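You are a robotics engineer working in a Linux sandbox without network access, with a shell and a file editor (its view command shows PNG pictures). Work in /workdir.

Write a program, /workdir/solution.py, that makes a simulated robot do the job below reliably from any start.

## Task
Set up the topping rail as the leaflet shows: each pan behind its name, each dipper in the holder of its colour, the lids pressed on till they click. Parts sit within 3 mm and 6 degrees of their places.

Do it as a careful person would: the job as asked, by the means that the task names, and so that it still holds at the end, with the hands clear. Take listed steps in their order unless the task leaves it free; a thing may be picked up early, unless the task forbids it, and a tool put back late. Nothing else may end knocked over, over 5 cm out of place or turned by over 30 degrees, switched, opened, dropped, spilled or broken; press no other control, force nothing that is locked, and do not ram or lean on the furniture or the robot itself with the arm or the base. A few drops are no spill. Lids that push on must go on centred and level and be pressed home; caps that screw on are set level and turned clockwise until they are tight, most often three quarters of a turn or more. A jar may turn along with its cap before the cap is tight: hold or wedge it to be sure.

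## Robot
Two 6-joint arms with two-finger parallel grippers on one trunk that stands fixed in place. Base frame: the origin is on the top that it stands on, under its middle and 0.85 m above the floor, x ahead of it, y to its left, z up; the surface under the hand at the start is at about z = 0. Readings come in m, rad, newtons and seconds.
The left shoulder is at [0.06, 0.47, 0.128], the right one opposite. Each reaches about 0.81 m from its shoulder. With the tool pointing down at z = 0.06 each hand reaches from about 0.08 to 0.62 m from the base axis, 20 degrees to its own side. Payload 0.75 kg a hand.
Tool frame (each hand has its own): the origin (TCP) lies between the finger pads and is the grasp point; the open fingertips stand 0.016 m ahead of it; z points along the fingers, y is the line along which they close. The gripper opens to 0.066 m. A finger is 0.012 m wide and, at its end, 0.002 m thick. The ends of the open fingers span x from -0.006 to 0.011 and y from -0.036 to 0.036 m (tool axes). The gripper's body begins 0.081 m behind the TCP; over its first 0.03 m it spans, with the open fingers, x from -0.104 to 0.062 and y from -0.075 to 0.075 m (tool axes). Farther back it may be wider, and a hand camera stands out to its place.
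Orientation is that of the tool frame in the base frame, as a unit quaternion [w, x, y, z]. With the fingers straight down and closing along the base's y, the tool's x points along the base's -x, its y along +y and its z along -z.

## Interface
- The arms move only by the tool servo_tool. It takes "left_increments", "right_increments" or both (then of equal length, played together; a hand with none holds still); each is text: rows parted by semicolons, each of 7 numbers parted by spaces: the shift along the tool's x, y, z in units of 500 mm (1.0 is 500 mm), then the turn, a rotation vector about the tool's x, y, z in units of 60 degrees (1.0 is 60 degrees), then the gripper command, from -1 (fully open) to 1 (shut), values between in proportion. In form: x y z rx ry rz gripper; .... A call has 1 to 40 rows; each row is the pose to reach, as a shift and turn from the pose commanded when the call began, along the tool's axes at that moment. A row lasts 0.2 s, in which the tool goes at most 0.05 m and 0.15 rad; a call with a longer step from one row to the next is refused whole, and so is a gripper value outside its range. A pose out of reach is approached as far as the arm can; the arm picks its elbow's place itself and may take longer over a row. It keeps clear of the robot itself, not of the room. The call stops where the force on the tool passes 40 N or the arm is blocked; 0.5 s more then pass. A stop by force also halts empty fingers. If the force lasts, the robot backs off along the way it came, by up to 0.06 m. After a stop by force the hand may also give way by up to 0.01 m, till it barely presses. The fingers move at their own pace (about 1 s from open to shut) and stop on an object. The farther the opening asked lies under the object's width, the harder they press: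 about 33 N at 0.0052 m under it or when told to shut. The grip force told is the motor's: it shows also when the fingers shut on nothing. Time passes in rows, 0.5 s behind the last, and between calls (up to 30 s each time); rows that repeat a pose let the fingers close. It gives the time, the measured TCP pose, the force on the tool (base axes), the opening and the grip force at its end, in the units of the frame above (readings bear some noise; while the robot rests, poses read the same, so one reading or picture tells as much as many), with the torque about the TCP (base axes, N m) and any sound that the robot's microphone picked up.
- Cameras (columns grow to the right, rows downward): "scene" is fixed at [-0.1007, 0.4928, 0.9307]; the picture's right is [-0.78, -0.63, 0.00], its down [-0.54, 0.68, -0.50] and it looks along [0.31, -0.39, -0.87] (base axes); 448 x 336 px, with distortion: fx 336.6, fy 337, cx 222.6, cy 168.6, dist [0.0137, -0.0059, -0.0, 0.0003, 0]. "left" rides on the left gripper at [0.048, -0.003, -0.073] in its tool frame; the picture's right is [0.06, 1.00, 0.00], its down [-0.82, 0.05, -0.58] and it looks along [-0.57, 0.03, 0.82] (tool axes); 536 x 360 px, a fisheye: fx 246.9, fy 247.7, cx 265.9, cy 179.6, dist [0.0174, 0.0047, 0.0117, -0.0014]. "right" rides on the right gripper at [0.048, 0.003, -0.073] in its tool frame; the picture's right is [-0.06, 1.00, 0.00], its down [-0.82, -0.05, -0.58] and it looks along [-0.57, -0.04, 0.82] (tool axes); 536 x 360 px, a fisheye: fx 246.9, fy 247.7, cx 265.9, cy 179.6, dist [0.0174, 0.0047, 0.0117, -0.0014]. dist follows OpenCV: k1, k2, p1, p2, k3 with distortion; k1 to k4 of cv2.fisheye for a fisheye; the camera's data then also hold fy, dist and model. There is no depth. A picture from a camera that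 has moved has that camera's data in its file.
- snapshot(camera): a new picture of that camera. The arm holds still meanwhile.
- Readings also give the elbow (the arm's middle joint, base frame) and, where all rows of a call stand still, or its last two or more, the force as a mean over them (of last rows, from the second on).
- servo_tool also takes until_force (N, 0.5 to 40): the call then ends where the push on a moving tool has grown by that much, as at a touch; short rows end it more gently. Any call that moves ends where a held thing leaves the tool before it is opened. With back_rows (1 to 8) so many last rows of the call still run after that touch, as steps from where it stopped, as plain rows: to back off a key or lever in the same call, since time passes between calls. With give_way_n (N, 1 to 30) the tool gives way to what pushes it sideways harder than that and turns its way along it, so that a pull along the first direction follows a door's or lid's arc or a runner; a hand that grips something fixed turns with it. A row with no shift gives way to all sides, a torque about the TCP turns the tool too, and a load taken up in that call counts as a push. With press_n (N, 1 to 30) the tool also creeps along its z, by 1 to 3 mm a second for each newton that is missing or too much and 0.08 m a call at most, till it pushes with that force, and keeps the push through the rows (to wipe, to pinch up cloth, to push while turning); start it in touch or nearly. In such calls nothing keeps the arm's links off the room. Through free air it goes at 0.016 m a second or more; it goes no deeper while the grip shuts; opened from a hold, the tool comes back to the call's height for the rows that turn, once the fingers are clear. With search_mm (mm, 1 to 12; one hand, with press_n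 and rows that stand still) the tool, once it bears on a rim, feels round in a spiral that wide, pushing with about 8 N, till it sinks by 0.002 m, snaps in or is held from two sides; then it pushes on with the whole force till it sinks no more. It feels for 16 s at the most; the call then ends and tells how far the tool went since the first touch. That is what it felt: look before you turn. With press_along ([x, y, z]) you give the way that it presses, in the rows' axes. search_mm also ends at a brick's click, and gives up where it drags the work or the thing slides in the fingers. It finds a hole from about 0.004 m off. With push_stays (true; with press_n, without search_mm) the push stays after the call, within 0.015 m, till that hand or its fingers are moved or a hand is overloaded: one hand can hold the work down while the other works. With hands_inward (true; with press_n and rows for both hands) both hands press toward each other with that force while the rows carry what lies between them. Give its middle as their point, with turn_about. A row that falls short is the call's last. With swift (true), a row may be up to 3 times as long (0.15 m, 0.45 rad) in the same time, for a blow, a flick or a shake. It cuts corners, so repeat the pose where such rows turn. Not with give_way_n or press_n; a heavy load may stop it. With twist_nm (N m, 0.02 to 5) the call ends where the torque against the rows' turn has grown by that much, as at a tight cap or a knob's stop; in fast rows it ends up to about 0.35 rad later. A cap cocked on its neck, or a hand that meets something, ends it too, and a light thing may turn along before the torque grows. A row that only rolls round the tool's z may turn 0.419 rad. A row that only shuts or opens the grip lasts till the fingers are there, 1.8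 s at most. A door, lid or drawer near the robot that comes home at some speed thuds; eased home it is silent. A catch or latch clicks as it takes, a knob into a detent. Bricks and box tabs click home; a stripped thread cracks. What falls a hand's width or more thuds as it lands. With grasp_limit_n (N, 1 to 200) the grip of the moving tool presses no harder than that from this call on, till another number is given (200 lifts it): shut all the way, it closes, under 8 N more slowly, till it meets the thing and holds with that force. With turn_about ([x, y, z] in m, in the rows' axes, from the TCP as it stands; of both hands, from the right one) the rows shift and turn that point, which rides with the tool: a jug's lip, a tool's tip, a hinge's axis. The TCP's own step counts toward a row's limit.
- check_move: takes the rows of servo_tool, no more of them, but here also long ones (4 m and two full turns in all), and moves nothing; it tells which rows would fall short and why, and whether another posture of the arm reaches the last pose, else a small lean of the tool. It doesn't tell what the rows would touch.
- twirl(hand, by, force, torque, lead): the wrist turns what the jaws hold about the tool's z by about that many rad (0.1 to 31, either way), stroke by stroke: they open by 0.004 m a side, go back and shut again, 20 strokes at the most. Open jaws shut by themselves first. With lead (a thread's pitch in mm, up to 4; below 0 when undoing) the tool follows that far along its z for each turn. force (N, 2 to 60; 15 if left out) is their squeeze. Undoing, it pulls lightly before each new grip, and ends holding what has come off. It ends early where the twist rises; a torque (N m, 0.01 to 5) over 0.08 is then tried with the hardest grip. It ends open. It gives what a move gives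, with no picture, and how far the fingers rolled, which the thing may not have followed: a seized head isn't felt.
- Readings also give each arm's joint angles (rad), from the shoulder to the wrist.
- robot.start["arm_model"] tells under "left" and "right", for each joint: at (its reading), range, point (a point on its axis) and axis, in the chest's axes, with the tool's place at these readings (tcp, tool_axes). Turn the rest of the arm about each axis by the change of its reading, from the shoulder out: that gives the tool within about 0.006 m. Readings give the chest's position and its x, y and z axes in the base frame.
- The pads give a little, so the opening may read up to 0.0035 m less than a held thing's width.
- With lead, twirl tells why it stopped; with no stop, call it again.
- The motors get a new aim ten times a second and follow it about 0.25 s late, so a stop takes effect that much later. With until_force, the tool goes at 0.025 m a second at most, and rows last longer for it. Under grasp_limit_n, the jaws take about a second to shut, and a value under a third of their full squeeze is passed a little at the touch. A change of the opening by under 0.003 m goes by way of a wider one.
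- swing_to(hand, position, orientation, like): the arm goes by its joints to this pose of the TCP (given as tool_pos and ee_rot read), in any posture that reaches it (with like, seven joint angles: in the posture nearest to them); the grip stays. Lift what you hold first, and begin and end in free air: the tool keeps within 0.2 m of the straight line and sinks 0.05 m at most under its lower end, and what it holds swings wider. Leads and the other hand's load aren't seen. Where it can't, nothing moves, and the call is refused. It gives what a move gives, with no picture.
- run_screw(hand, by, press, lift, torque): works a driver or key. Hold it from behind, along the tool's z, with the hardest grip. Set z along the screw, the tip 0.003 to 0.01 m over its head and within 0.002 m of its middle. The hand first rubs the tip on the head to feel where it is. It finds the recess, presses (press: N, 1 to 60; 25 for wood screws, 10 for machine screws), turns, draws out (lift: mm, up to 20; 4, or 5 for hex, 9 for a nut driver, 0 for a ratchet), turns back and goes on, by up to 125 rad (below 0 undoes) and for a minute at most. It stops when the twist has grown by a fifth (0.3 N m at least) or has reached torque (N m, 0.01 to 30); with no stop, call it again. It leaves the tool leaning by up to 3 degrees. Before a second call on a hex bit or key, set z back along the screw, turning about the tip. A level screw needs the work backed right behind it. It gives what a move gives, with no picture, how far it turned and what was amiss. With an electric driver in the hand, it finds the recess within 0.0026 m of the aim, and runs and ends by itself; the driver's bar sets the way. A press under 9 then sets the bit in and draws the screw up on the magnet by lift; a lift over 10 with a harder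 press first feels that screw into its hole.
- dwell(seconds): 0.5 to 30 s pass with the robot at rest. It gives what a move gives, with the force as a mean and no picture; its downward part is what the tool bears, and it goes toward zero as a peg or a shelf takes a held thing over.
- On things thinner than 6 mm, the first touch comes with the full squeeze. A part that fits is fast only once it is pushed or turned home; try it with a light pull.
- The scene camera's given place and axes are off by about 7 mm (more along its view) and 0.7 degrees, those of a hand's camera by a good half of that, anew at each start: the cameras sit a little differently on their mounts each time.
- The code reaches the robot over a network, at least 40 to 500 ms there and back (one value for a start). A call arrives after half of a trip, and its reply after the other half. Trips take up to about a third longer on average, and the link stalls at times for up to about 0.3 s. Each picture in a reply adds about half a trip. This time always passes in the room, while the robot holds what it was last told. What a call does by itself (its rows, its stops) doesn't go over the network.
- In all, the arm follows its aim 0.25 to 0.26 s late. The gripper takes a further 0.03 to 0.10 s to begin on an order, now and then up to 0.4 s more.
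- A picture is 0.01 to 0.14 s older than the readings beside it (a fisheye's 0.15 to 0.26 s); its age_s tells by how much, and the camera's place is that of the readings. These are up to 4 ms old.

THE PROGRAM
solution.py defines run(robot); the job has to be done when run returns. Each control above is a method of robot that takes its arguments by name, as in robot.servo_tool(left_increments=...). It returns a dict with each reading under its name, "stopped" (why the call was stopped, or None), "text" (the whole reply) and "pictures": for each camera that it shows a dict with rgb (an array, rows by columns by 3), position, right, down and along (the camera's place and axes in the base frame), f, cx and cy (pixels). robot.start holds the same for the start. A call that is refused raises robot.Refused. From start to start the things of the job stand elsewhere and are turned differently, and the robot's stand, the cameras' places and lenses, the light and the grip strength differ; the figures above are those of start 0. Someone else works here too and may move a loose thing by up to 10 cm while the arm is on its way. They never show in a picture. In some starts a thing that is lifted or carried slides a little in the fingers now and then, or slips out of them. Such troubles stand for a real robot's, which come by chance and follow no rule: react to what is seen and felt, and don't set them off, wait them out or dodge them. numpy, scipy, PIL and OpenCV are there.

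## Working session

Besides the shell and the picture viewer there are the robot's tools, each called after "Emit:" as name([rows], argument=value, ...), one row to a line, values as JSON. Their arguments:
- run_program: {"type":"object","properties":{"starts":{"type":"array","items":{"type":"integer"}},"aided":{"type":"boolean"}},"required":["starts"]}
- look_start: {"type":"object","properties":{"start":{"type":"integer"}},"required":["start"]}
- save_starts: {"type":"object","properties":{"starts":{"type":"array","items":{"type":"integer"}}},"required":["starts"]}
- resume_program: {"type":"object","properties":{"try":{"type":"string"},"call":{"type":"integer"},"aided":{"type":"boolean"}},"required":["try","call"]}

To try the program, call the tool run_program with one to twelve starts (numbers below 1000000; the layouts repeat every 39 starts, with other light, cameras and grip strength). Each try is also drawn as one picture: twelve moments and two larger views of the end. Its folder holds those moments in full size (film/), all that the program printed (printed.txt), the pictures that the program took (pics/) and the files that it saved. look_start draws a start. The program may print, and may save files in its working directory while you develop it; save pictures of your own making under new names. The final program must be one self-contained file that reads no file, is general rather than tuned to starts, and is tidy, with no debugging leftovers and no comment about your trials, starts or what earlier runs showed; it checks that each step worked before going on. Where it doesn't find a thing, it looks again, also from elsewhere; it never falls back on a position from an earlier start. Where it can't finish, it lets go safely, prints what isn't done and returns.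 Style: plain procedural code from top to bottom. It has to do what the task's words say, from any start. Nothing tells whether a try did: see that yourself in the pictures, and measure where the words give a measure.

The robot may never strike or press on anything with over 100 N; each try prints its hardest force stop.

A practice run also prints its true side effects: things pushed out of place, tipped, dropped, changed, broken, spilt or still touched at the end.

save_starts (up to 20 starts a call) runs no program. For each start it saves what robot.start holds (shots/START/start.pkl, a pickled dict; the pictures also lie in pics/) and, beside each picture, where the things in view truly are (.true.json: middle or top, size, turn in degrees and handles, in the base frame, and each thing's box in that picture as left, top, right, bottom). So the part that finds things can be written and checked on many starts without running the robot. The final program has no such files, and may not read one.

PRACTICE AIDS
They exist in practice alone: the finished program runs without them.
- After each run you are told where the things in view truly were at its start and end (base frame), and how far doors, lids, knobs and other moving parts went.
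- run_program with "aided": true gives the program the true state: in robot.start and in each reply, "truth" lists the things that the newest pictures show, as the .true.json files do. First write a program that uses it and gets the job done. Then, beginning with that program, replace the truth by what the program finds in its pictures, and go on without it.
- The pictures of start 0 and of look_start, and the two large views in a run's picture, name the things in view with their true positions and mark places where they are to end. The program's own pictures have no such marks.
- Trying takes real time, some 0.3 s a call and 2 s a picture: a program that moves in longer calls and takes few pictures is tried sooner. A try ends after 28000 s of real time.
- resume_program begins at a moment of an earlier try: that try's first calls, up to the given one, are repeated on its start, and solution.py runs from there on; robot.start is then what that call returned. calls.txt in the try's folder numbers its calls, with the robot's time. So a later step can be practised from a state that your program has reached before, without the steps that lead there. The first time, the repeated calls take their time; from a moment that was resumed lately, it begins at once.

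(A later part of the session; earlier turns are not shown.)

```bash
cd /workdir; ls; ls src; wc -l src/*.py
```

```text
P0.pkl
ba.py
ba0.pkl
ba1.pkl
ba1.py
cal.pkl
cal0.py
data.py
errs.pkl
exp1.py
exp2.py
exp3.py
exp4.py
exp5.py
explib.py
kin.py
kincal0.py
kincal1.py
kincal2.py
leaf.py
lib.py
mont.py
partfit.py
pics
railfit.py
runs
shots
solution.py
src
src_ba
start0
t.py
up.py
v
vis.py
a_base.py
b_arm.py
c_shapes.py
d_see.py
e_find.py
f_move.py
g_survey.py
   69 src/a_base.py
   73 src/b_arm.py
  172 src/c_shapes.py
  174 src/d_see.py
   65 src/e_find.py
  219 src/f_move.py
  203 src/g_survey.py
  975 total
```

```bash
cd /workdir; cat src/a_base.py src/b_arm.py src/c_shapes.py
```

```text
import cv2
import numpy as np
from scipy.spatial.transform import Rotation

HANDS = ("left", "right")
SIDE = {"left": 1.0, "right": -1.0}
UP = np.array([0.0, 0.0, 1.0])


# ---------------------------------------------------------------- poses (4 x 4 matrices)

def pose(place=(0.0, 0.0, 0.0), turn=None):
    T = np.eye(4)
    T[:3, 3] = place
    if turn is not None:
        T[:3, :3] = turn
    return T


def spin(axis, angle):
    """Rotation matrix about axis 0, 1 or 2."""
    c, s = np.cos(angle), np.sin(angle)
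    i, j = (axis + 1) % 3, (axis + 2) % 3
    R = np.eye(3)
    R[i, i], R[i, j], R[j, i], R[j, j] = c, -s, s, c
    return R


def flat(x, y, z, yaw=0.0):
    return pose((x, y, z), spin(2, yaw))


def inverse(T):
    return pose(-T[:3, :3].T @ T[:3, 3], T[:3, :3].T)


def carry(T, points):
    return np.asarray(points) @ T[:3, :3].T + T[:3, 3]


def nudged(T, step):
    """T shifted by step[:3] and turned about its own origin by step[3:], in the outer axes."""
    return pose(T[:3, 3] + step[:3], Rotation.from_rotvec(step[3:]).as_matrix() @ T[:3, :3])


def gap(A, B):
    """The step that takes B to A."""
    return np.r_[A[:3, 3] - B[:3, 3], Rotation.from_matrix(A[:3, :3] @ B[:3, :3].T).as_rotvec()]


def raised(T, height):
    return pose(T[:3, 3] + height * UP, T[:3, :3])


def yaw_of(T):
    return np.arctan2(T[1, 0] - T[0, 1], T[0, 0] + T[1, 1])


def tilt_of(T):
    return np.arccos(np.clip(T[2, 2], -1, 1))


def unit(v):
    return v / (np.linalg.norm(v, axis=-1, keepdims=True) + 1e-12)


def pointing(yaw, lean=0.0, bank=0.0):
    """Tool axes: fingers down, the camera facing along yaw, the fingers leaning that way by lean."""
    return spin(2, yaw) @ np.diag([-1.0, 1.0, -1.0]) @ spin(1, -lean) @ spin(0, bank)
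# ---------------------------------------------------------------- the arms
# An arm's errors are 17 numbers: six joint offsets, the camera's step on its mount (six),
# and the shift (three) and tilt (two) of the arm's foot.

SHOULDER = {hand: np.array([0.06, 0.47 * SIDE[hand], 0.128]) for hand in HANDS}
UPPER_ARM, FOREARM, WRIST_TO_TCP = np.array([0.05955, 0.0, 0.3]), 0.3, 0.1998
JOINT_LOW = np.array([-3.054, -1.815, 0.035, -3.054, -1.832, -3.054])
JOINT_HIGH = np.array([3.054, 1.221, 3.106, 3.054, 2.199, 3.054])
ERROR_SIZES = np.array([15, 6, 5, 50, 40, 40, 4, 3.5, 5, 5, 5, 3, 6, 3, 1, 4, 7]) * 1e-3
MOUNT = {hand: pose((0.0479, -0.003 * SIDE[hand], -0.073),
                    spin(2, -0.0605 * SIDE[hand]) @ spin(1, -0.6126) @ spin(2, np.pi / 2)) for hand in HANDS}


def elbow_and_tool(hand, joints):
    turn = -SIDE[hand]
    upper = spin(2, turn * joints[0]) @ spin(1, joints[1])
    fore = upper @ spin(1, joints[2])
    axes = fore @ spin(2, turn * joints[3]) @ spin(1, joints[4]) @ spin(2, turn * joints[5])
    elbow = SHOULDER[hand] + upper @ UPPER_ARM
    return elbow, pose(elbow + FOREARM * fore[:, 2] + WRIST_TO_TCP * axes[:, 2], axes)


def tool_at(hand, joints):
    return elbow_and_tool(hand, joints)[1]


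def joints_at(hand, T):
    """Elbow-up joint angles for a tool pose; the arm is straight where the pose is out of reach."""
    turn, upper = -SIDE[hand], np.linalg.norm(UPPER_ARM)
    wrist = T[:3, 3] - WRIST_TO_TCP * T[:3, 2] - SHOULDER[hand]
    bend = np.arccos(np.clip((wrist @ wrist - upper ** 2 - FOREARM ** 2) / (2 * upper * FOREARM), -1, 1))
    crank, waist = np.arctan2(UPPER_ARM[0], UPPER_ARM[2]), np.arctan2(wrist[1], wrist[0])
    shoulder = (np.arctan2(np.hypot(*wrist[:2]), wrist[2]) - crank
                - np.arctan2(FOREARM * np.sin(bend), upper + FOREARM * np.cos(bend)))
    M = (spin(2, waist) @ spin(1, shoulder + bend + crank)).T @ T[:3, :3]
    return np.array([turn * waist, shoulder, bend + crank, turn * np.arctan2(M[1, 2], M[0, 2]),
                     np.arccos(np.clip(M[2, 2], -1, 1)), turn * np.arctan2(M[2, 1], -M[2, 0])])


def footing(hand, errors):
    return nudged(pose(SHOULDER[hand]), np.r_[errors[12:], 0]) @ pose(-SHOULDER[hand])


def true_tool(hand, joints, errors):
    return footing(hand, errors) @ tool_at(hand, joints + errors[:6])


def true_mount(hand, errors):
    return nudged(MOUNT[hand], errors[6:12])


def true_camera(hand, joints, errors):
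    return true_tool(hand, joints, errors) @ true_mount(hand, errors)


def motor_joints(hand, T, errors):
    """What the motors have to read for the tool to be truly at T."""
    return joints_at(hand, inverse(footing(hand, errors)) @ T) - errors[:6]


# A finger's cross sections: z, least x, greatest x, inner y and outer y (from the tip's inner face).
FINGER = np.array([[0.016, -0.0035, 0.0085, 0.0, 0.002], [0.0, -0.009, 0.012, 0.001, 0.008],
                   [-0.02, -0.016, 0.016, 0.002, 0.018], [-0.03, -0.02, 0.02, 0.003, 0.022],
                   [-0.05, -0.028, 0.029, 0.005, 0.026], [-0.075, -0.028, 0.029, 0.005, 0.026]])
FINGERTIP, WIDEST = 0.016, 0.066


def finger_points(opening, side, levels=14):
    z = np.linspace(FINGERTIP, FINGER[-1, 0], levels)
    x0, x1, y0, y1 = (np.interp(-z, -FINGER[:, 0], FINGER[:, k]) for k in (1, 2, 3, 4))
    return np.vstack([np.c_[x, side * (opening / 2 + y), z] for x in (x0, (x0 + x1) / 2, x1) for y in (y0, y1)])




# ---------------------------------------------------------------- shapes
# A shape's edges are rows of: point, direction, the normals of the two faces that meet there
# (zero on see-through things), the edge's rounding, and 1 where it shows only as an outline.

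def edge_rows(points, along, first=(0, 0, 0), second=(0, 0, 0), rounding=0.0, outline_only=0):
    n = len(points)
    vectors = [np.broadcast_to(np.asarray(v, float), (n, 3)) for v in (points, along, first, second)]
    return np.c_[np.hstack(vectors), np.full(n, rounding), np.full(n, outline_only)]


def line(a, b, step=0.004, **faces):
    a, b = np.array(a, float), np.array(b, float)
    n = max(2, int(round(np.linalg.norm(b - a) / step)))
    return edge_rows(a + (b - a) * (np.arange(n)[:, None] + 0.5) / n, unit(b - a), **faces)


def circle(x, y, z, radius, cap=0, wall=0, outline_only=0, n=24):
    """cap and wall give the signs of the flat face's and the round face's normals."""
    angle = (np.arange(n) + 0.5) * 2 * np.pi / n
    out = np.c_[np.cos(angle), np.sin(angle), np.zeros(n)]
    return edge_rows([x, y, z] + radius * out, np.cross(UP, out), cap * UP, wall * out, 0.0, outline_only)


def rounded_frame(a, b, radius, z, step=0.004):
    rows = []
    for k in range(4):
        R = spin(2, k * np.pi / 2)
        u, v = (a, b) if k % 2 == 0 else (b, a)
        rows.append(line(R @ [u, radius - v, z], R @ [u, v - radius, z], step))
        rows.append(circle(*(R @ [u - radius, v - radius, z]), radius, n=12)[3 * k:3 * k + 3])
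    return np.vstack(rows)


def box_edges(low, high, rounding=0.0, step=0.004, outline_only=0):
    ends, rows = (np.array(low) + rounding, np.array(high) - rounding), []
    for k in range(3):
        i, j = (k + 1) % 3, (k + 2) % 3
        for u in (0, 1):
            for v in (0, 1):
                a, b = ends[0].copy(), ends[1].copy()
                a[i] = b[i] = ends[u][i]
                a[j] = b[j] = ends[v][j]
                rows.append(line(a, b, step, first=np.eye(3)[i] * (2 * u - 1), second=np.eye(3)[j] * (2 * v - 1),
                                 rounding=rounding, outline_only=outline_only))
    return np.vstack(rows)


def patch(half_x, half_y, z, x=0.0, y=0.0, count=(4, 5)):
    u, v = np.meshgrid(np.linspace(-half_x, half_x, count[0]), np.linspace(-half_y, half_y, count[1]))
    return np.c_[x + u.ravel(), y + v.ravel(), np.full(u.size, z)]


def box(half_x, half_y, bottom, top, x=0.0, y=0.0):
    return np.array([x - half_x, y - half_y, bottom]), np.array([x + half_x, y + half_y, top])


def shell(low, high, step=0.016):
    axes = [np.linspace(a, b, max(2, int(np.ceil((b - a) / step)) + 1)) for a, b in zip(low, high)]
    grid = np.stack(np.meshgrid(*axes), -1).reshape(-1, 3)
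    return grid[((grid == low) | (grid == high)).any(1)]


# The rail's frame: x runs along it from the black holder to the red one, y from the holders to the well.
RIM, FLOOR, LEDGE, WELL_Y, HOLDER_Y, POCKET_X, POCKET_FLOOR = 0.085, 0.006, 0.022, 0.0273, -0.0602, 0.045, 0.071
SLOT_X = {"black": -0.09, "yellow": 0.0, "red": 0.09}
PACK_X = 0.0626
FLANGE, PLATE, GRIP_Y = 0.0525, 0.008, 0.0174


def rail_shape():
    end, inner_end, wall, inner_wall, front = 0.1404, 0.1287, 0.0606, 0.0485, -0.0882
    rows = [line([-end, front, z], [end, front, z], 0.009) for z in (0, LEDGE)]
    rows.append(line([-end, WELL_Y + wall, 0], [end, WELL_Y + wall, 0], 0.012))
    for s in (-1, 1):
        outside, inside, lip = WELL_Y + s * wall, WELL_Y + s * inner_wall, WELL_Y + s * 0.0574
        rows += [line([-end, outside, RIM], [end, outside, RIM], 0.005),
                 line([-inner_end, inside, FLOOR], [inner_end, inside, FLOOR], 0.012),
                 line([s * end, WELL_Y - wall, RIM], [s * end, WELL_Y + wall, RIM], 0.005),
                 line([s * inner_end, WELL_Y - inner_wall, RIM], [s * inner_end, WELL_Y + inner_wall, RIM], 0.005),
                 line([s * inner_end, WELL_Y - inner_wall, FLOOR], [s * inner_end, WELL_Y + inner_wall, FLOOR], 0.01),
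                 line([s * end, front, LEDGE], [s * end, WELL_Y - wall, LEDGE], 0.007),
                 line([s * end, front, 0], [s * end, WELL_Y + wall, 0], 0.012),
                 line([s * end, WELL_Y - wall, LEDGE], [s * end, WELL_Y - wall, RIM], 0.008),
                 line([s * end, WELL_Y + wall, 0], [s * end, WELL_Y + wall, RIM], 0.01)]
        stops = [-inner_end, -POCKET_X - 0.0075, -POCKET_X + 0.0075, POCKET_X - 0.0075, POCKET_X + 0.0075, inner_end]
        for k in range(5):
            y = lip if k % 2 else inside
            rows.append(line([stops[k], y, RIM], [stops[k + 1], y, RIM], 0.005))
        rows += [line([x, inside, RIM], [x, lip, RIM], 0.003) for x in stops[1:5]]
    for x in SLOT_X.values():
        rows += [circle(x, HOLDER_Y, z, radius, cap, side, 1)
                 for z, cap in ((0.034, 1), (LEDGE, -1)) for radius, side in ((0.024, 1), (0.021, -1))]
    walls = [box(end, (wall - inner_wall) / 2, 0, RIM, y=WELL_Y + s * (wall + inner_wall) / 2) for s in (-1, 1)]
    walls += [box((end - inner_end) / 2, wall, 0, RIM, s * (end + inner_end) / 2, WELL_Y) for s in (-1, 1)]
    walls += [box(end, 0.0275, 0, LEDGE, y=-0.0607), box(end, wall, 0, FLOOR, y=WELL_Y)]
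    return {"edges": np.vstack(rows), "opaque": walls, "solid": walls + [box(0.115, 0.024, 0, 0.034, y=HOLDER_Y)]}


def leaflet_shape():
    """An easel: the origin is the middle of the sheet's lower edge, and it leans back along y."""
    corners = np.array([[-0.21, 0.135, 0.265], [-0.21, 0, 0], [0.21, 0, 0], [0.21, 0.135, 0.265]])
    steps = [box(0.212, 0.1 - y / 2, 0, 0.02 + 1.97 * y, y=0.1 + y / 2) for y in np.arange(0, 0.13, 0.016)]
    sheet = np.vstack([patch(0.2, 0, z, y=z / 1.97, count=(12, 1)) for z in (0.012, 0.055)])
    beside = np.vstack([patch(0.2, 0, 0.012, y=-0.02, count=(8, 1)), patch(0.228, 0.01, 0.012, count=(2, 4))])
    return {"edges": np.vstack([line(a, b, 0.008) for a, b in zip(corners, corners[1:])]), "opaque": steps[1:],
            "solid": steps, "marks": [("edge", line(corners[1], corners[2], 0.012), 0.6), ("paper", sheet, 0.6),
                                      ("paper", beside, -0.5)]}


def pack_shape():
    body, cap = box(0.0545, 0.0268, 0, 0.022), box(0.003, 0.006, 0.005, 0.017, 0.057)
    return {"edges": box_edges(*body, 0.004, outline_only=1), "opaque": [box(0.052, 0.024, 0.002, 0.02)],
            "solid": [body, cap],
            "marks": [("edge", rounded_frame(0.054, 0.026, 0.004, 0.019, 0.008), 0.3),
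                      ("blue", patch(0.049, 0.022, 0.019, count=(7, 4)), 0.8),
                      ("blue", rounded_frame(0.066, 0.039, 0.01, 0.019, 0.02), -0.5)]}


def bar_shape():
    body = box(0.007, 0.057, 0, 0.014)
    sides = [np.vstack([line([x, -0.057, z], [x, 0.057, z], 0.008) for x in (-0.007, 0.007)]) for z in (0, 0.012)]
    ends = np.vstack([line([-0.006, y, 0.012], [0.006, y, 0.012]) for y in (-0.057, 0.057)])
    beyond = np.vstack([line([x, s * 0.065, 0.012], [x, s * 0.085, 0.012], 0.007)
                        for x in (-0.007, 0.007) for s in (-1, 1)])
    middle = patch(0.002, 0.05, 0.012, count=(2, 6))
    return {"edges": box_edges(*body, 0.0002, 0.003), "opaque": [body], "solid": [body],
            "marks": [("edge", sides[0], 0.4), ("edge", sides[1], 0.8), ("edge", ends, 0.3), ("edge", beyond, -0.5),
                      ("green", middle, -0.5), ("blue", middle, -0.5)]}


def pan_shape(colour):
    flange, food = (0.0443, 0.0543, 0.014, FLANGE), (0.0314, 0.0414, 0.0065, 0.03)
    return {"edges": np.vstack([rounded_frame(*flange), rounded_frame(*food)]),
            "opaque": [box(0.029, 0.039, 0.003, 0.026)], "solid": [box(0.0443, 0.0543, 0, 0.053)],
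            "marks": [("edge", rounded_frame(*flange, 0.01), 0.4), ("edge", rounded_frame(*food, 0.01), 0.3),
                      (colour, patch(0.026, 0.036, 0.03, count=(5, 6)), 0.8),
                      (colour, rounded_frame(0.046, 0.056, 0.01, 0.03, 0.02), -0.6)]}


def lid_shape():
    plate, plug, handle = (0.0441, 0.0541, 0.014), (0.0339, 0.0439, 0.008), box(0.0064, 0.0193, PLATE, 0.0273)
    rows = [rounded_frame(*plate, PLATE), rounded_frame(*plug, 0.0058), box_edges(*handle, 0.0003, 0.003)]
    return {"edges": np.vstack(rows), "opaque": [handle], "solid": [box(0.0441, 0.0541, 0, PLATE + 0.001), handle],
            "marks": [("edge", rounded_frame(*plate, PLATE, 0.01), 0.6), ("edge", rounded_frame(*plug, PLATE, 0.01), 0.3),
                      ("edge", rounded_frame(0.0065, 0.0195, 0.001, 0.027, 0.006), 0.3),
                      ("white", patch(0.003, 0.016, 0.027, count=(2, 6)), 0.3),
                      ("white", rounded_frame(0.022, 0.034, 0.005, 0.027, 0.015), -0.2)]}


def dipper_shape(colour):
    grip = box(0.0076, 0.005, 0.0712, 0.1153, y=GRIP_Y)
    rows = [circle(0, 0, 0.0297, 0.0183, 1, 1), circle(0, 0, 0.0005, 0.0188, -1, 1, 1), box_edges(*grip, 0.0022, 0.003, 1)]
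    rows += [line([x, GRIP_Y, 0.035], [x, GRIP_Y, 0.068]) for x in (-0.0064, 0.0064)]
    heights = (0.085, 0.105)
    on_grip = np.vstack([patch(0.003, 0.001, z, y=GRIP_Y, count=(3, 2)) for z in heights])
    around = np.vstack([circle(0, GRIP_Y, z, 0.025, n=8) for z in heights])
    return {"edges": np.vstack(rows), "opaque": [box(0.006, 0.004, 0.073, 0.113, y=GRIP_Y), box(0.013, 0.013, 0, 0.027)],
            "solid": [box(0.019, 0.019, 0, 0.03), box(0.0076, 0.005, 0.03, 0.1153, y=GRIP_Y)],
            "marks": [("edge", circle(0, 0, 0.03, 0.0183), 0.8), (colour, on_grip, 0.7), (colour, around, -0.4)]}


SHAPES = {("rail", None): rail_shape(), ("leaflet", None): leaflet_shape(), ("pack", None): pack_shape(),
          ("bar", None): bar_shape(), ("lid", None): lid_shape(),
          **{("pan", colour): pan_shape(colour) for colour in SLOT_X},
          **{("dipper", colour): dipper_shape(colour) for colour in SLOT_X}}
for entry in SHAPES.values():
    entry["hull"] = np.vstack([shell(low, high, 0.02) for low, high in entry["solid"]])
    entry["core"] = np.vstack([shell(0.8 * low + 0.2 * high, 0.2 * low + 0.8 * high, 0.02) for low, high in entry["solid"]])
```

```bash
cd /workdir; cat src/d_see.py src/e_find.py
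```

```text
# ---------------------------------------------------------------- pictures

def to_pixels(view, camera, points):
    X = (points - camera[:3, 3]) @ camera[:3, :3]
    r = np.hypot(X[..., 0], X[..., 1]) + 1e-12
    angle = np.arctan2(r, X[..., 2])
    scale = angle * np.polyval(view["bend"], np.minimum(angle, 1.3) ** 2) / r
    return view["middle"] + view["focal"] * X[..., :2] * scale[..., None]


def look_up(image, pixels):
    shape = pixels.shape[:-1]
    found = cv2.remap(image, pixels.reshape(shape[0], -1, 2).astype(np.float32), None, cv2.INTER_LINEAR)
    return found.reshape(shape + image.shape[2:])


def soft_step(values, low, high):
    return np.clip((values - low) / (high - low), 0, 1)


def colour_maps(rgb):
    """How well each pixel fits each colour, from 0 to 1."""
    r, g, b = cv2.split(cv2.GaussianBlur(rgb.astype(np.float32), (0, 0), 1.0))
    light = (r + g + b) / 3
    total = 3 * light + 15
    red = soft_step((r - g - np.abs(g - b)) / total, 0.02, 0.09)
    plain = 1 - soft_step(np.ptp([r, g, b], axis=0) / total, 0.07, 0.12)
    return {"red": red, "yellow": soft_step((g - b - 2 * np.maximum(g - r, 0)) / total, 0.07, 0.15) * (1 - red),
            "blue": soft_step((b - r) / total, 0.12, 0.22), "green": soft_step((g - np.maximum(r, b)) / total, 0.03, 0.08),
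            "black": soft_step(-light, -52, -32) * (1 - red), "white": soft_step(light, 110, 160) * plain,
            "paper": soft_step(light, 95, 130) * soft_step((r - b) / total, -0.02, 0.0)}


def make_view(picture, hand, opening, errors):
    """A hand camera's picture with its lens, the motors' angles, its slopes and the part clear of the fingers."""
    left, _, right = np.linalg.svd(np.c_[picture["right"], picture["down"], picture["along"]])
    rgb = np.asarray(picture["rgb"])
    view = {"hand": hand, "joints": joints_at(hand, pose(picture["position"], left @ right) @ inverse(MOUNT[hand])),
            "bend": np.r_[picture["dist"][::-1], 1], "middle": np.array([picture["cx"], picture["cy"]]),
            "focal": np.array([picture["f"], picture["fy"]]), "rgb": rgb}
    rows, columns = np.indices(rgb.shape[:2])
    hidden = (np.hypot(columns - picture["cx"], rows - picture["cy"]) > 1.1 * picture["f"]).astype(np.uint8)
    for side in (-1, 1):
        outline = to_pixels(view, true_mount(hand, errors), finger_points(opening, side))
        cv2.fillConvexPoly(hidden, cv2.convexHull(np.round(outline).astype(np.int32)), 1)
    view["clear"] = 1 - cv2.dilate(hidden, np.ones((7, 7), np.uint8)).astype(np.float32)
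    view["soft"] = cv2.GaussianBlur(16 * np.sqrt(rgb.astype(np.float32) + 8), (0, 0), 0.7)
    view["slopes"] = [cv2.Sobel(view["soft"], cv2.CV_32F, 1 - k, k, scale=0.125) for k in (0, 1)]
    view["grain"] = 0.5 * np.median(np.sqrt((view["slopes"][0] ** 2).mean(2))[view["clear"] > 0])
    view["camera"] = true_camera(hand, view["joints"], errors)
    return view


def shadowed(eye, points, solids):
    """Which points lie behind one of the boxes (pose, low corner, high corner), seen from eye."""
    hit = np.zeros(len(points), bool)
    for T, low, high in solids:
        start = (eye - T[:3, 3]) @ T[:3, :3]
        way = (points - eye) @ T[:3, :3] + 1e-12
        a, b = (np.array(low) + 4e-4 - start) / way, (np.array(high) - 4e-4 - start) / way
        enter, leave = np.minimum(a, b).max(1), np.maximum(a, b).min(1)
        hit |= (enter < leave) & (enter < 1) & (leave > 0)
    return hit


def solids_of(shape, T):
    return [(T, low, high) for low, high in shape["opaque"]]


def visible_edges(view, shape, T, others):
    """The edge points that a view shows: places, pixels, pixel normals, and pixels moved per step of T."""
    rows, camera, eye = shape["edges"], view["camera"], view["camera"][:3, 3]
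    points = carry(T, rows[:, :3])
    along, first, second = (rows[:, k:k + 3] @ T[:3, :3].T for k in (3, 6, 9))
    sight = unit(eye - points)
    front1, front2 = (first * sight).sum(1) >= 0, (second * sight).sum(1) >= 0
    outline = front1 != front2
    side = unit(np.cross(along, sight))
    side *= np.sign((side * (first + second)).sum(1))[:, None]
    points = points + rows[:, 12:13] * np.where(outline[:, None], side, unit(first + second))
    keep = (outline | front1 & (rows[:, 13] == 0)) & (np.abs((along * sight).sum(1)) < 0.96)
    pixels = to_pixels(view, camera, points)
    keep &= look_up(view["clear"], pixels[:, None])[:, 0] > 0.99
    keep &= ~shadowed(eye, points, solids_of(shape, T) + others)
    points, pixels, along = points[keep], pixels[keep], along[keep]
    motion = (to_pixels(view, camera, points[:, None] + 1e-5 * np.eye(3)) - pixels[:, None]) / 1e-5
    tangent = unit(np.einsum("ni,nij->nj", along, motion))
    normal = np.c_[tangent[:, 1], -tangent[:, 0]]
    gain = np.einsum("nij,nj->ni", motion, normal)
    return points, pixels, normal, np.c_[gain, np.cross(points - T[:3, 3], gain)]


def edge_peaks(view, pixels, normal, reach):
    """Offsets (pixels along the normal) and strengths of the strongest edges near each point."""
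    steps, count = np.arange(-reach, reach + 1), np.arange(len(pixels))[:, None]
    tangent = np.c_[-normal[:, 1], normal[:, 0]]
    grid = (pixels[:, None, None] + steps[None, :, None, None] * normal[:, None, None]
            + np.arange(-2, 3)[None, None, :, None] * tangent[:, None, None])
    slope = sum(look_up(view["slopes"][k], grid).mean(2) * normal[:, k, None, None] for k in (0, 1))
    slope = np.sqrt((slope ** 2).mean(2)) * (look_up(view["clear"], grid[:, :, 2]) > 0.5)
    inner = slope[:, 1:-1]
    peaks = np.where((inner > slope[:, :-2]) & (inner >= slope[:, 2:]), inner, 0)
    best = np.argsort(-peaks, 1)[:, :5]
    before, at, after = slope[count, best], slope[count, best + 1], slope[count, best + 2]
    shift = np.clip(0.5 * (before - after) / np.minimum(before - 2 * at + after, -1e-6), -0.5, 0.5)
    return steps[best + 1] + shift, np.maximum(peaks[count, best] - view["grain"], 0)


def matched(offsets, strengths, expected, spread):
    """The offset that each point is drawn to, and its weight (0 to 1)."""
    share = strengths / (strengths + 2) * np.exp(-0.5 * ((offsets - expected[:, None]) / spread) ** 2)
    total = share.sum(1) + 1e-9
    return (share * offsets).sum(1) / total, np.minimum(1, 1.3 * total / (total + 0.3))


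def spread_of(across, up, tilt, yaw):
    """Covariance of a pose's step, from its deviations in m and degrees."""
    return np.diag(np.r_[across, across, up, np.radians([tilt, tilt, yaw])] ** 2)


def likely_poses(views, shape, T, spread, others):
    """A few poses, drawn at random about T, at which many of the shape's edges meet edges of the pictures."""
    draws = np.random.default_rng(0).standard_normal((2000, 6)) * np.linspace(0, 1.5, 2000)[:, None] ** 0.5
    steps, merit = draws @ np.linalg.cholesky(spread).T, 0.0
    turns, count = Rotation.from_rotvec(steps[:, 3:]).as_matrix(), 0
    for view in views:
        points, _, normal, _ = visible_edges(view, shape, T, others)
        if len(points) < 8:
            continue
        pick = slice(None, None, 1 + len(points) * len(views) // 200)
        moved = (points[pick] - T[:3, 3]) @ turns.transpose(0, 2, 1) + T[:3, 3] + steps[:, None, :3]
        pixels = to_pixels(view, view["camera"], moved)
        slope = sum(look_up(cv2.GaussianBlur(view["slopes"][k], (0, 0), 2.0), pixels) * normal[pick, k, None]
                    for k in (0, 1))
        slope = np.sqrt((slope ** 2).mean(2))
        merit = merit + (slope / (slope + 1.5) * look_up(view["clear"], pixels)).sum(1)
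        count += pixels.shape[1]
    best = np.argsort(-merit / max(count, 1) + 0.002 * (draws ** 2).sum(1))[:4]
    return [nudged(T, steps[k]) for k in best]


def snap_to_edges(views, shape, T, prior, spread, others, widths):
    """Draws T onto the pictures' edges. Gives the pose, its information matrix and the share of matched points."""
    stiffness, information, share = np.linalg.inv(spread), np.zeros((6, 6)), 0.0
    for width in widths:
        found = []
        for view in views:
            _, pixels, normal, gain = visible_edges(view, shape, T, others)
            if len(pixels) >= 8:
                found.append((gain,) + edge_peaks(view, pixels, normal, int(2.5 * width + 2)))
        if not found:
            return T, np.zeros((6, 6)), 0.0
        gain, offsets, strengths = (np.vstack(column) for column in zip(*found))
        step, pull, trust = np.zeros(6), stiffness @ gap(prior, T), 0.3 / width ** 2
        for _ in range(5):
            offset, weight = matched(offsets, strengths, gain @ step, width)
            information = trust * gain.T @ (gain * weight[:, None])
            step = np.linalg.solve(information + stiffness, trust * gain.T @ (weight * offset) + pull)
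        T, share = nudged(T, step), weight.sum() / (len(weight) + 5)
    return T, information, share


def fit(views, shape, T, spread, others=()):
    """The pose near T (within spread) at which the shape best fits the views, as snap_to_edges gives it."""
    others, tries = list(others), []
    for start in [T] + likely_poses(views, shape, T, spread, others):
        found, _, share = snap_to_edges(views, shape, start, T, spread, others, (3.0, 2.0, 1.3))
        step = gap(found, T)
        tries.append((share - 0.003 * step @ np.linalg.solve(spread, step), found))
    return snap_to_edges(views, shape, max(tries, key=lambda t: t[0])[1], T, spread, others, (1.3, 1.0, 1.0))


# ---------------------------------------------------------------- finding things from above
# Pictures are laid onto level planes over the counter; a shape's marks are then slid over these maps.

CELL, DIRECTIONS, MARGIN = 0.002, 12, 125
MAP_X, MAP_Y = np.arange(-0.06, 0.72, CELL), np.arange(-0.76, 0.66, CELL)


def edge_layers(image, grain):
    """Edge strength (0 to 1) of a map for each direction of the edge."""
    dx, dy = (cv2.Sobel(image, cv2.CV_32F, k, 1 - k, scale=0.125) for k in (0, 1))
    xx, xy, yy = (cv2.blur((a * b).mean(2), (3, 3)) for a, b in ((dx, dx), (dx, dy), (dy, dy)))
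    angle = (np.arange(DIRECTIONS, dtype=np.float32) * np.pi / DIRECTIONS)[:, None, None]
    across = np.sqrt(np.abs(xx * np.sin(angle) ** 2 - xy * np.sin(2 * angle) + yy * np.cos(angle) ** 2))
    strength = np.maximum(across - 1.5 * np.roll(across, DIRECTIONS // 2, 0) - 0.5 * grain, 0)
    return strength / (strength + 1.0)


def map_of(views, name, z, others):
    """The mean of the views' edges or of one colour, laid onto the plane at height z."""
    total = np.zeros((DIRECTIONS if name == "edge" else 1, len(MAP_X), len(MAP_Y)), np.float32)
    weights = np.full(total.shape[1:], 0.03, np.float32)
    for view in views:
        eye = view["camera"][:3, 3]
        window = tuple(slice(*np.searchsorted(axis, [at - 0.3, at + 0.3])) for axis, at in zip((MAP_X, MAP_Y), eye))
        points = np.stack(np.broadcast_arrays(MAP_X[window[0], None], MAP_Y[window[1]], z), -1)
        pixels, few = to_pixels(view, view["camera"], points), points[::4, ::4]
        open_to_view = ~shadowed(eye, few.reshape(-1, 3), others).reshape(few.shape[:2])
        weight = look_up(view["clear"], pixels) * cv2.resize(open_to_view.astype(np.float32), points.shape[1::-1])
        weight = cv2.erode(weight, np.ones((3, 3))) * ((eye[2] - z) / np.linalg.norm(points - eye, axis=2)) ** 6
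        if name == "edge":
            layers = edge_layers(look_up(view["soft"], pixels), view["grain"])
        else:
            layers = look_up(colour_maps(view["rgb"])[name], pixels)
        total[(slice(None),) + window] += layers * weight
        weights[window] += weight
    layers = [cv2.GaussianBlur(layer / weights, (0, 0), 0.7) for layer in total]
    return np.pad(layers, ((0, 0), (MARGIN, MARGIN), (MARGIN, MARGIN)))


def candidates(views, marks, others, maps, count, yaws=range(0, 360, 4)):
    """The best places for a set of marks, as (merit, pose), best first. maps keeps the maps made so far."""
    best = np.full((len(MAP_X), len(MAP_Y)), -1, np.float32)
    best_yaw = np.zeros_like(best)
    for yaw in np.radians(yaws):
        merit, turn = np.zeros_like(best), spin(2, yaw)
        for name, rows, weight in marks:
            part = np.zeros_like(best)
            for row in rows:
                key = (name, round(row[2], 3))
                if key not in maps:
                    maps[key] = map_of(views, name, key[1] + 0.003, others)
                i, j = MARGIN + np.round((turn @ row[:3])[:2] / CELL).astype(int)
                layer = round((yaw + np.arctan2(row[4], row[3])) / np.pi * DIRECTIONS) % DIRECTIONS if name == "edge" else 0
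                part += maps[key][layer, i:i + len(MAP_X), j:j + len(MAP_Y)]
            merit += part * np.float32(weight / len(rows))
        best_yaw[merit > best] = yaw
        best = np.maximum(best, merit)
    found = []
    for _ in range(count):
        i, j = np.unravel_index(best.argmax(), best.shape)
        found.append((best[i, j], flat(MAP_X[i], MAP_Y[j], 0.003, best_yaw[i, j])))
        best[np.hypot(MAP_X[:, None] - MAP_X[i], MAP_Y - MAP_Y[j]) < 0.03] = -1
    return found
```

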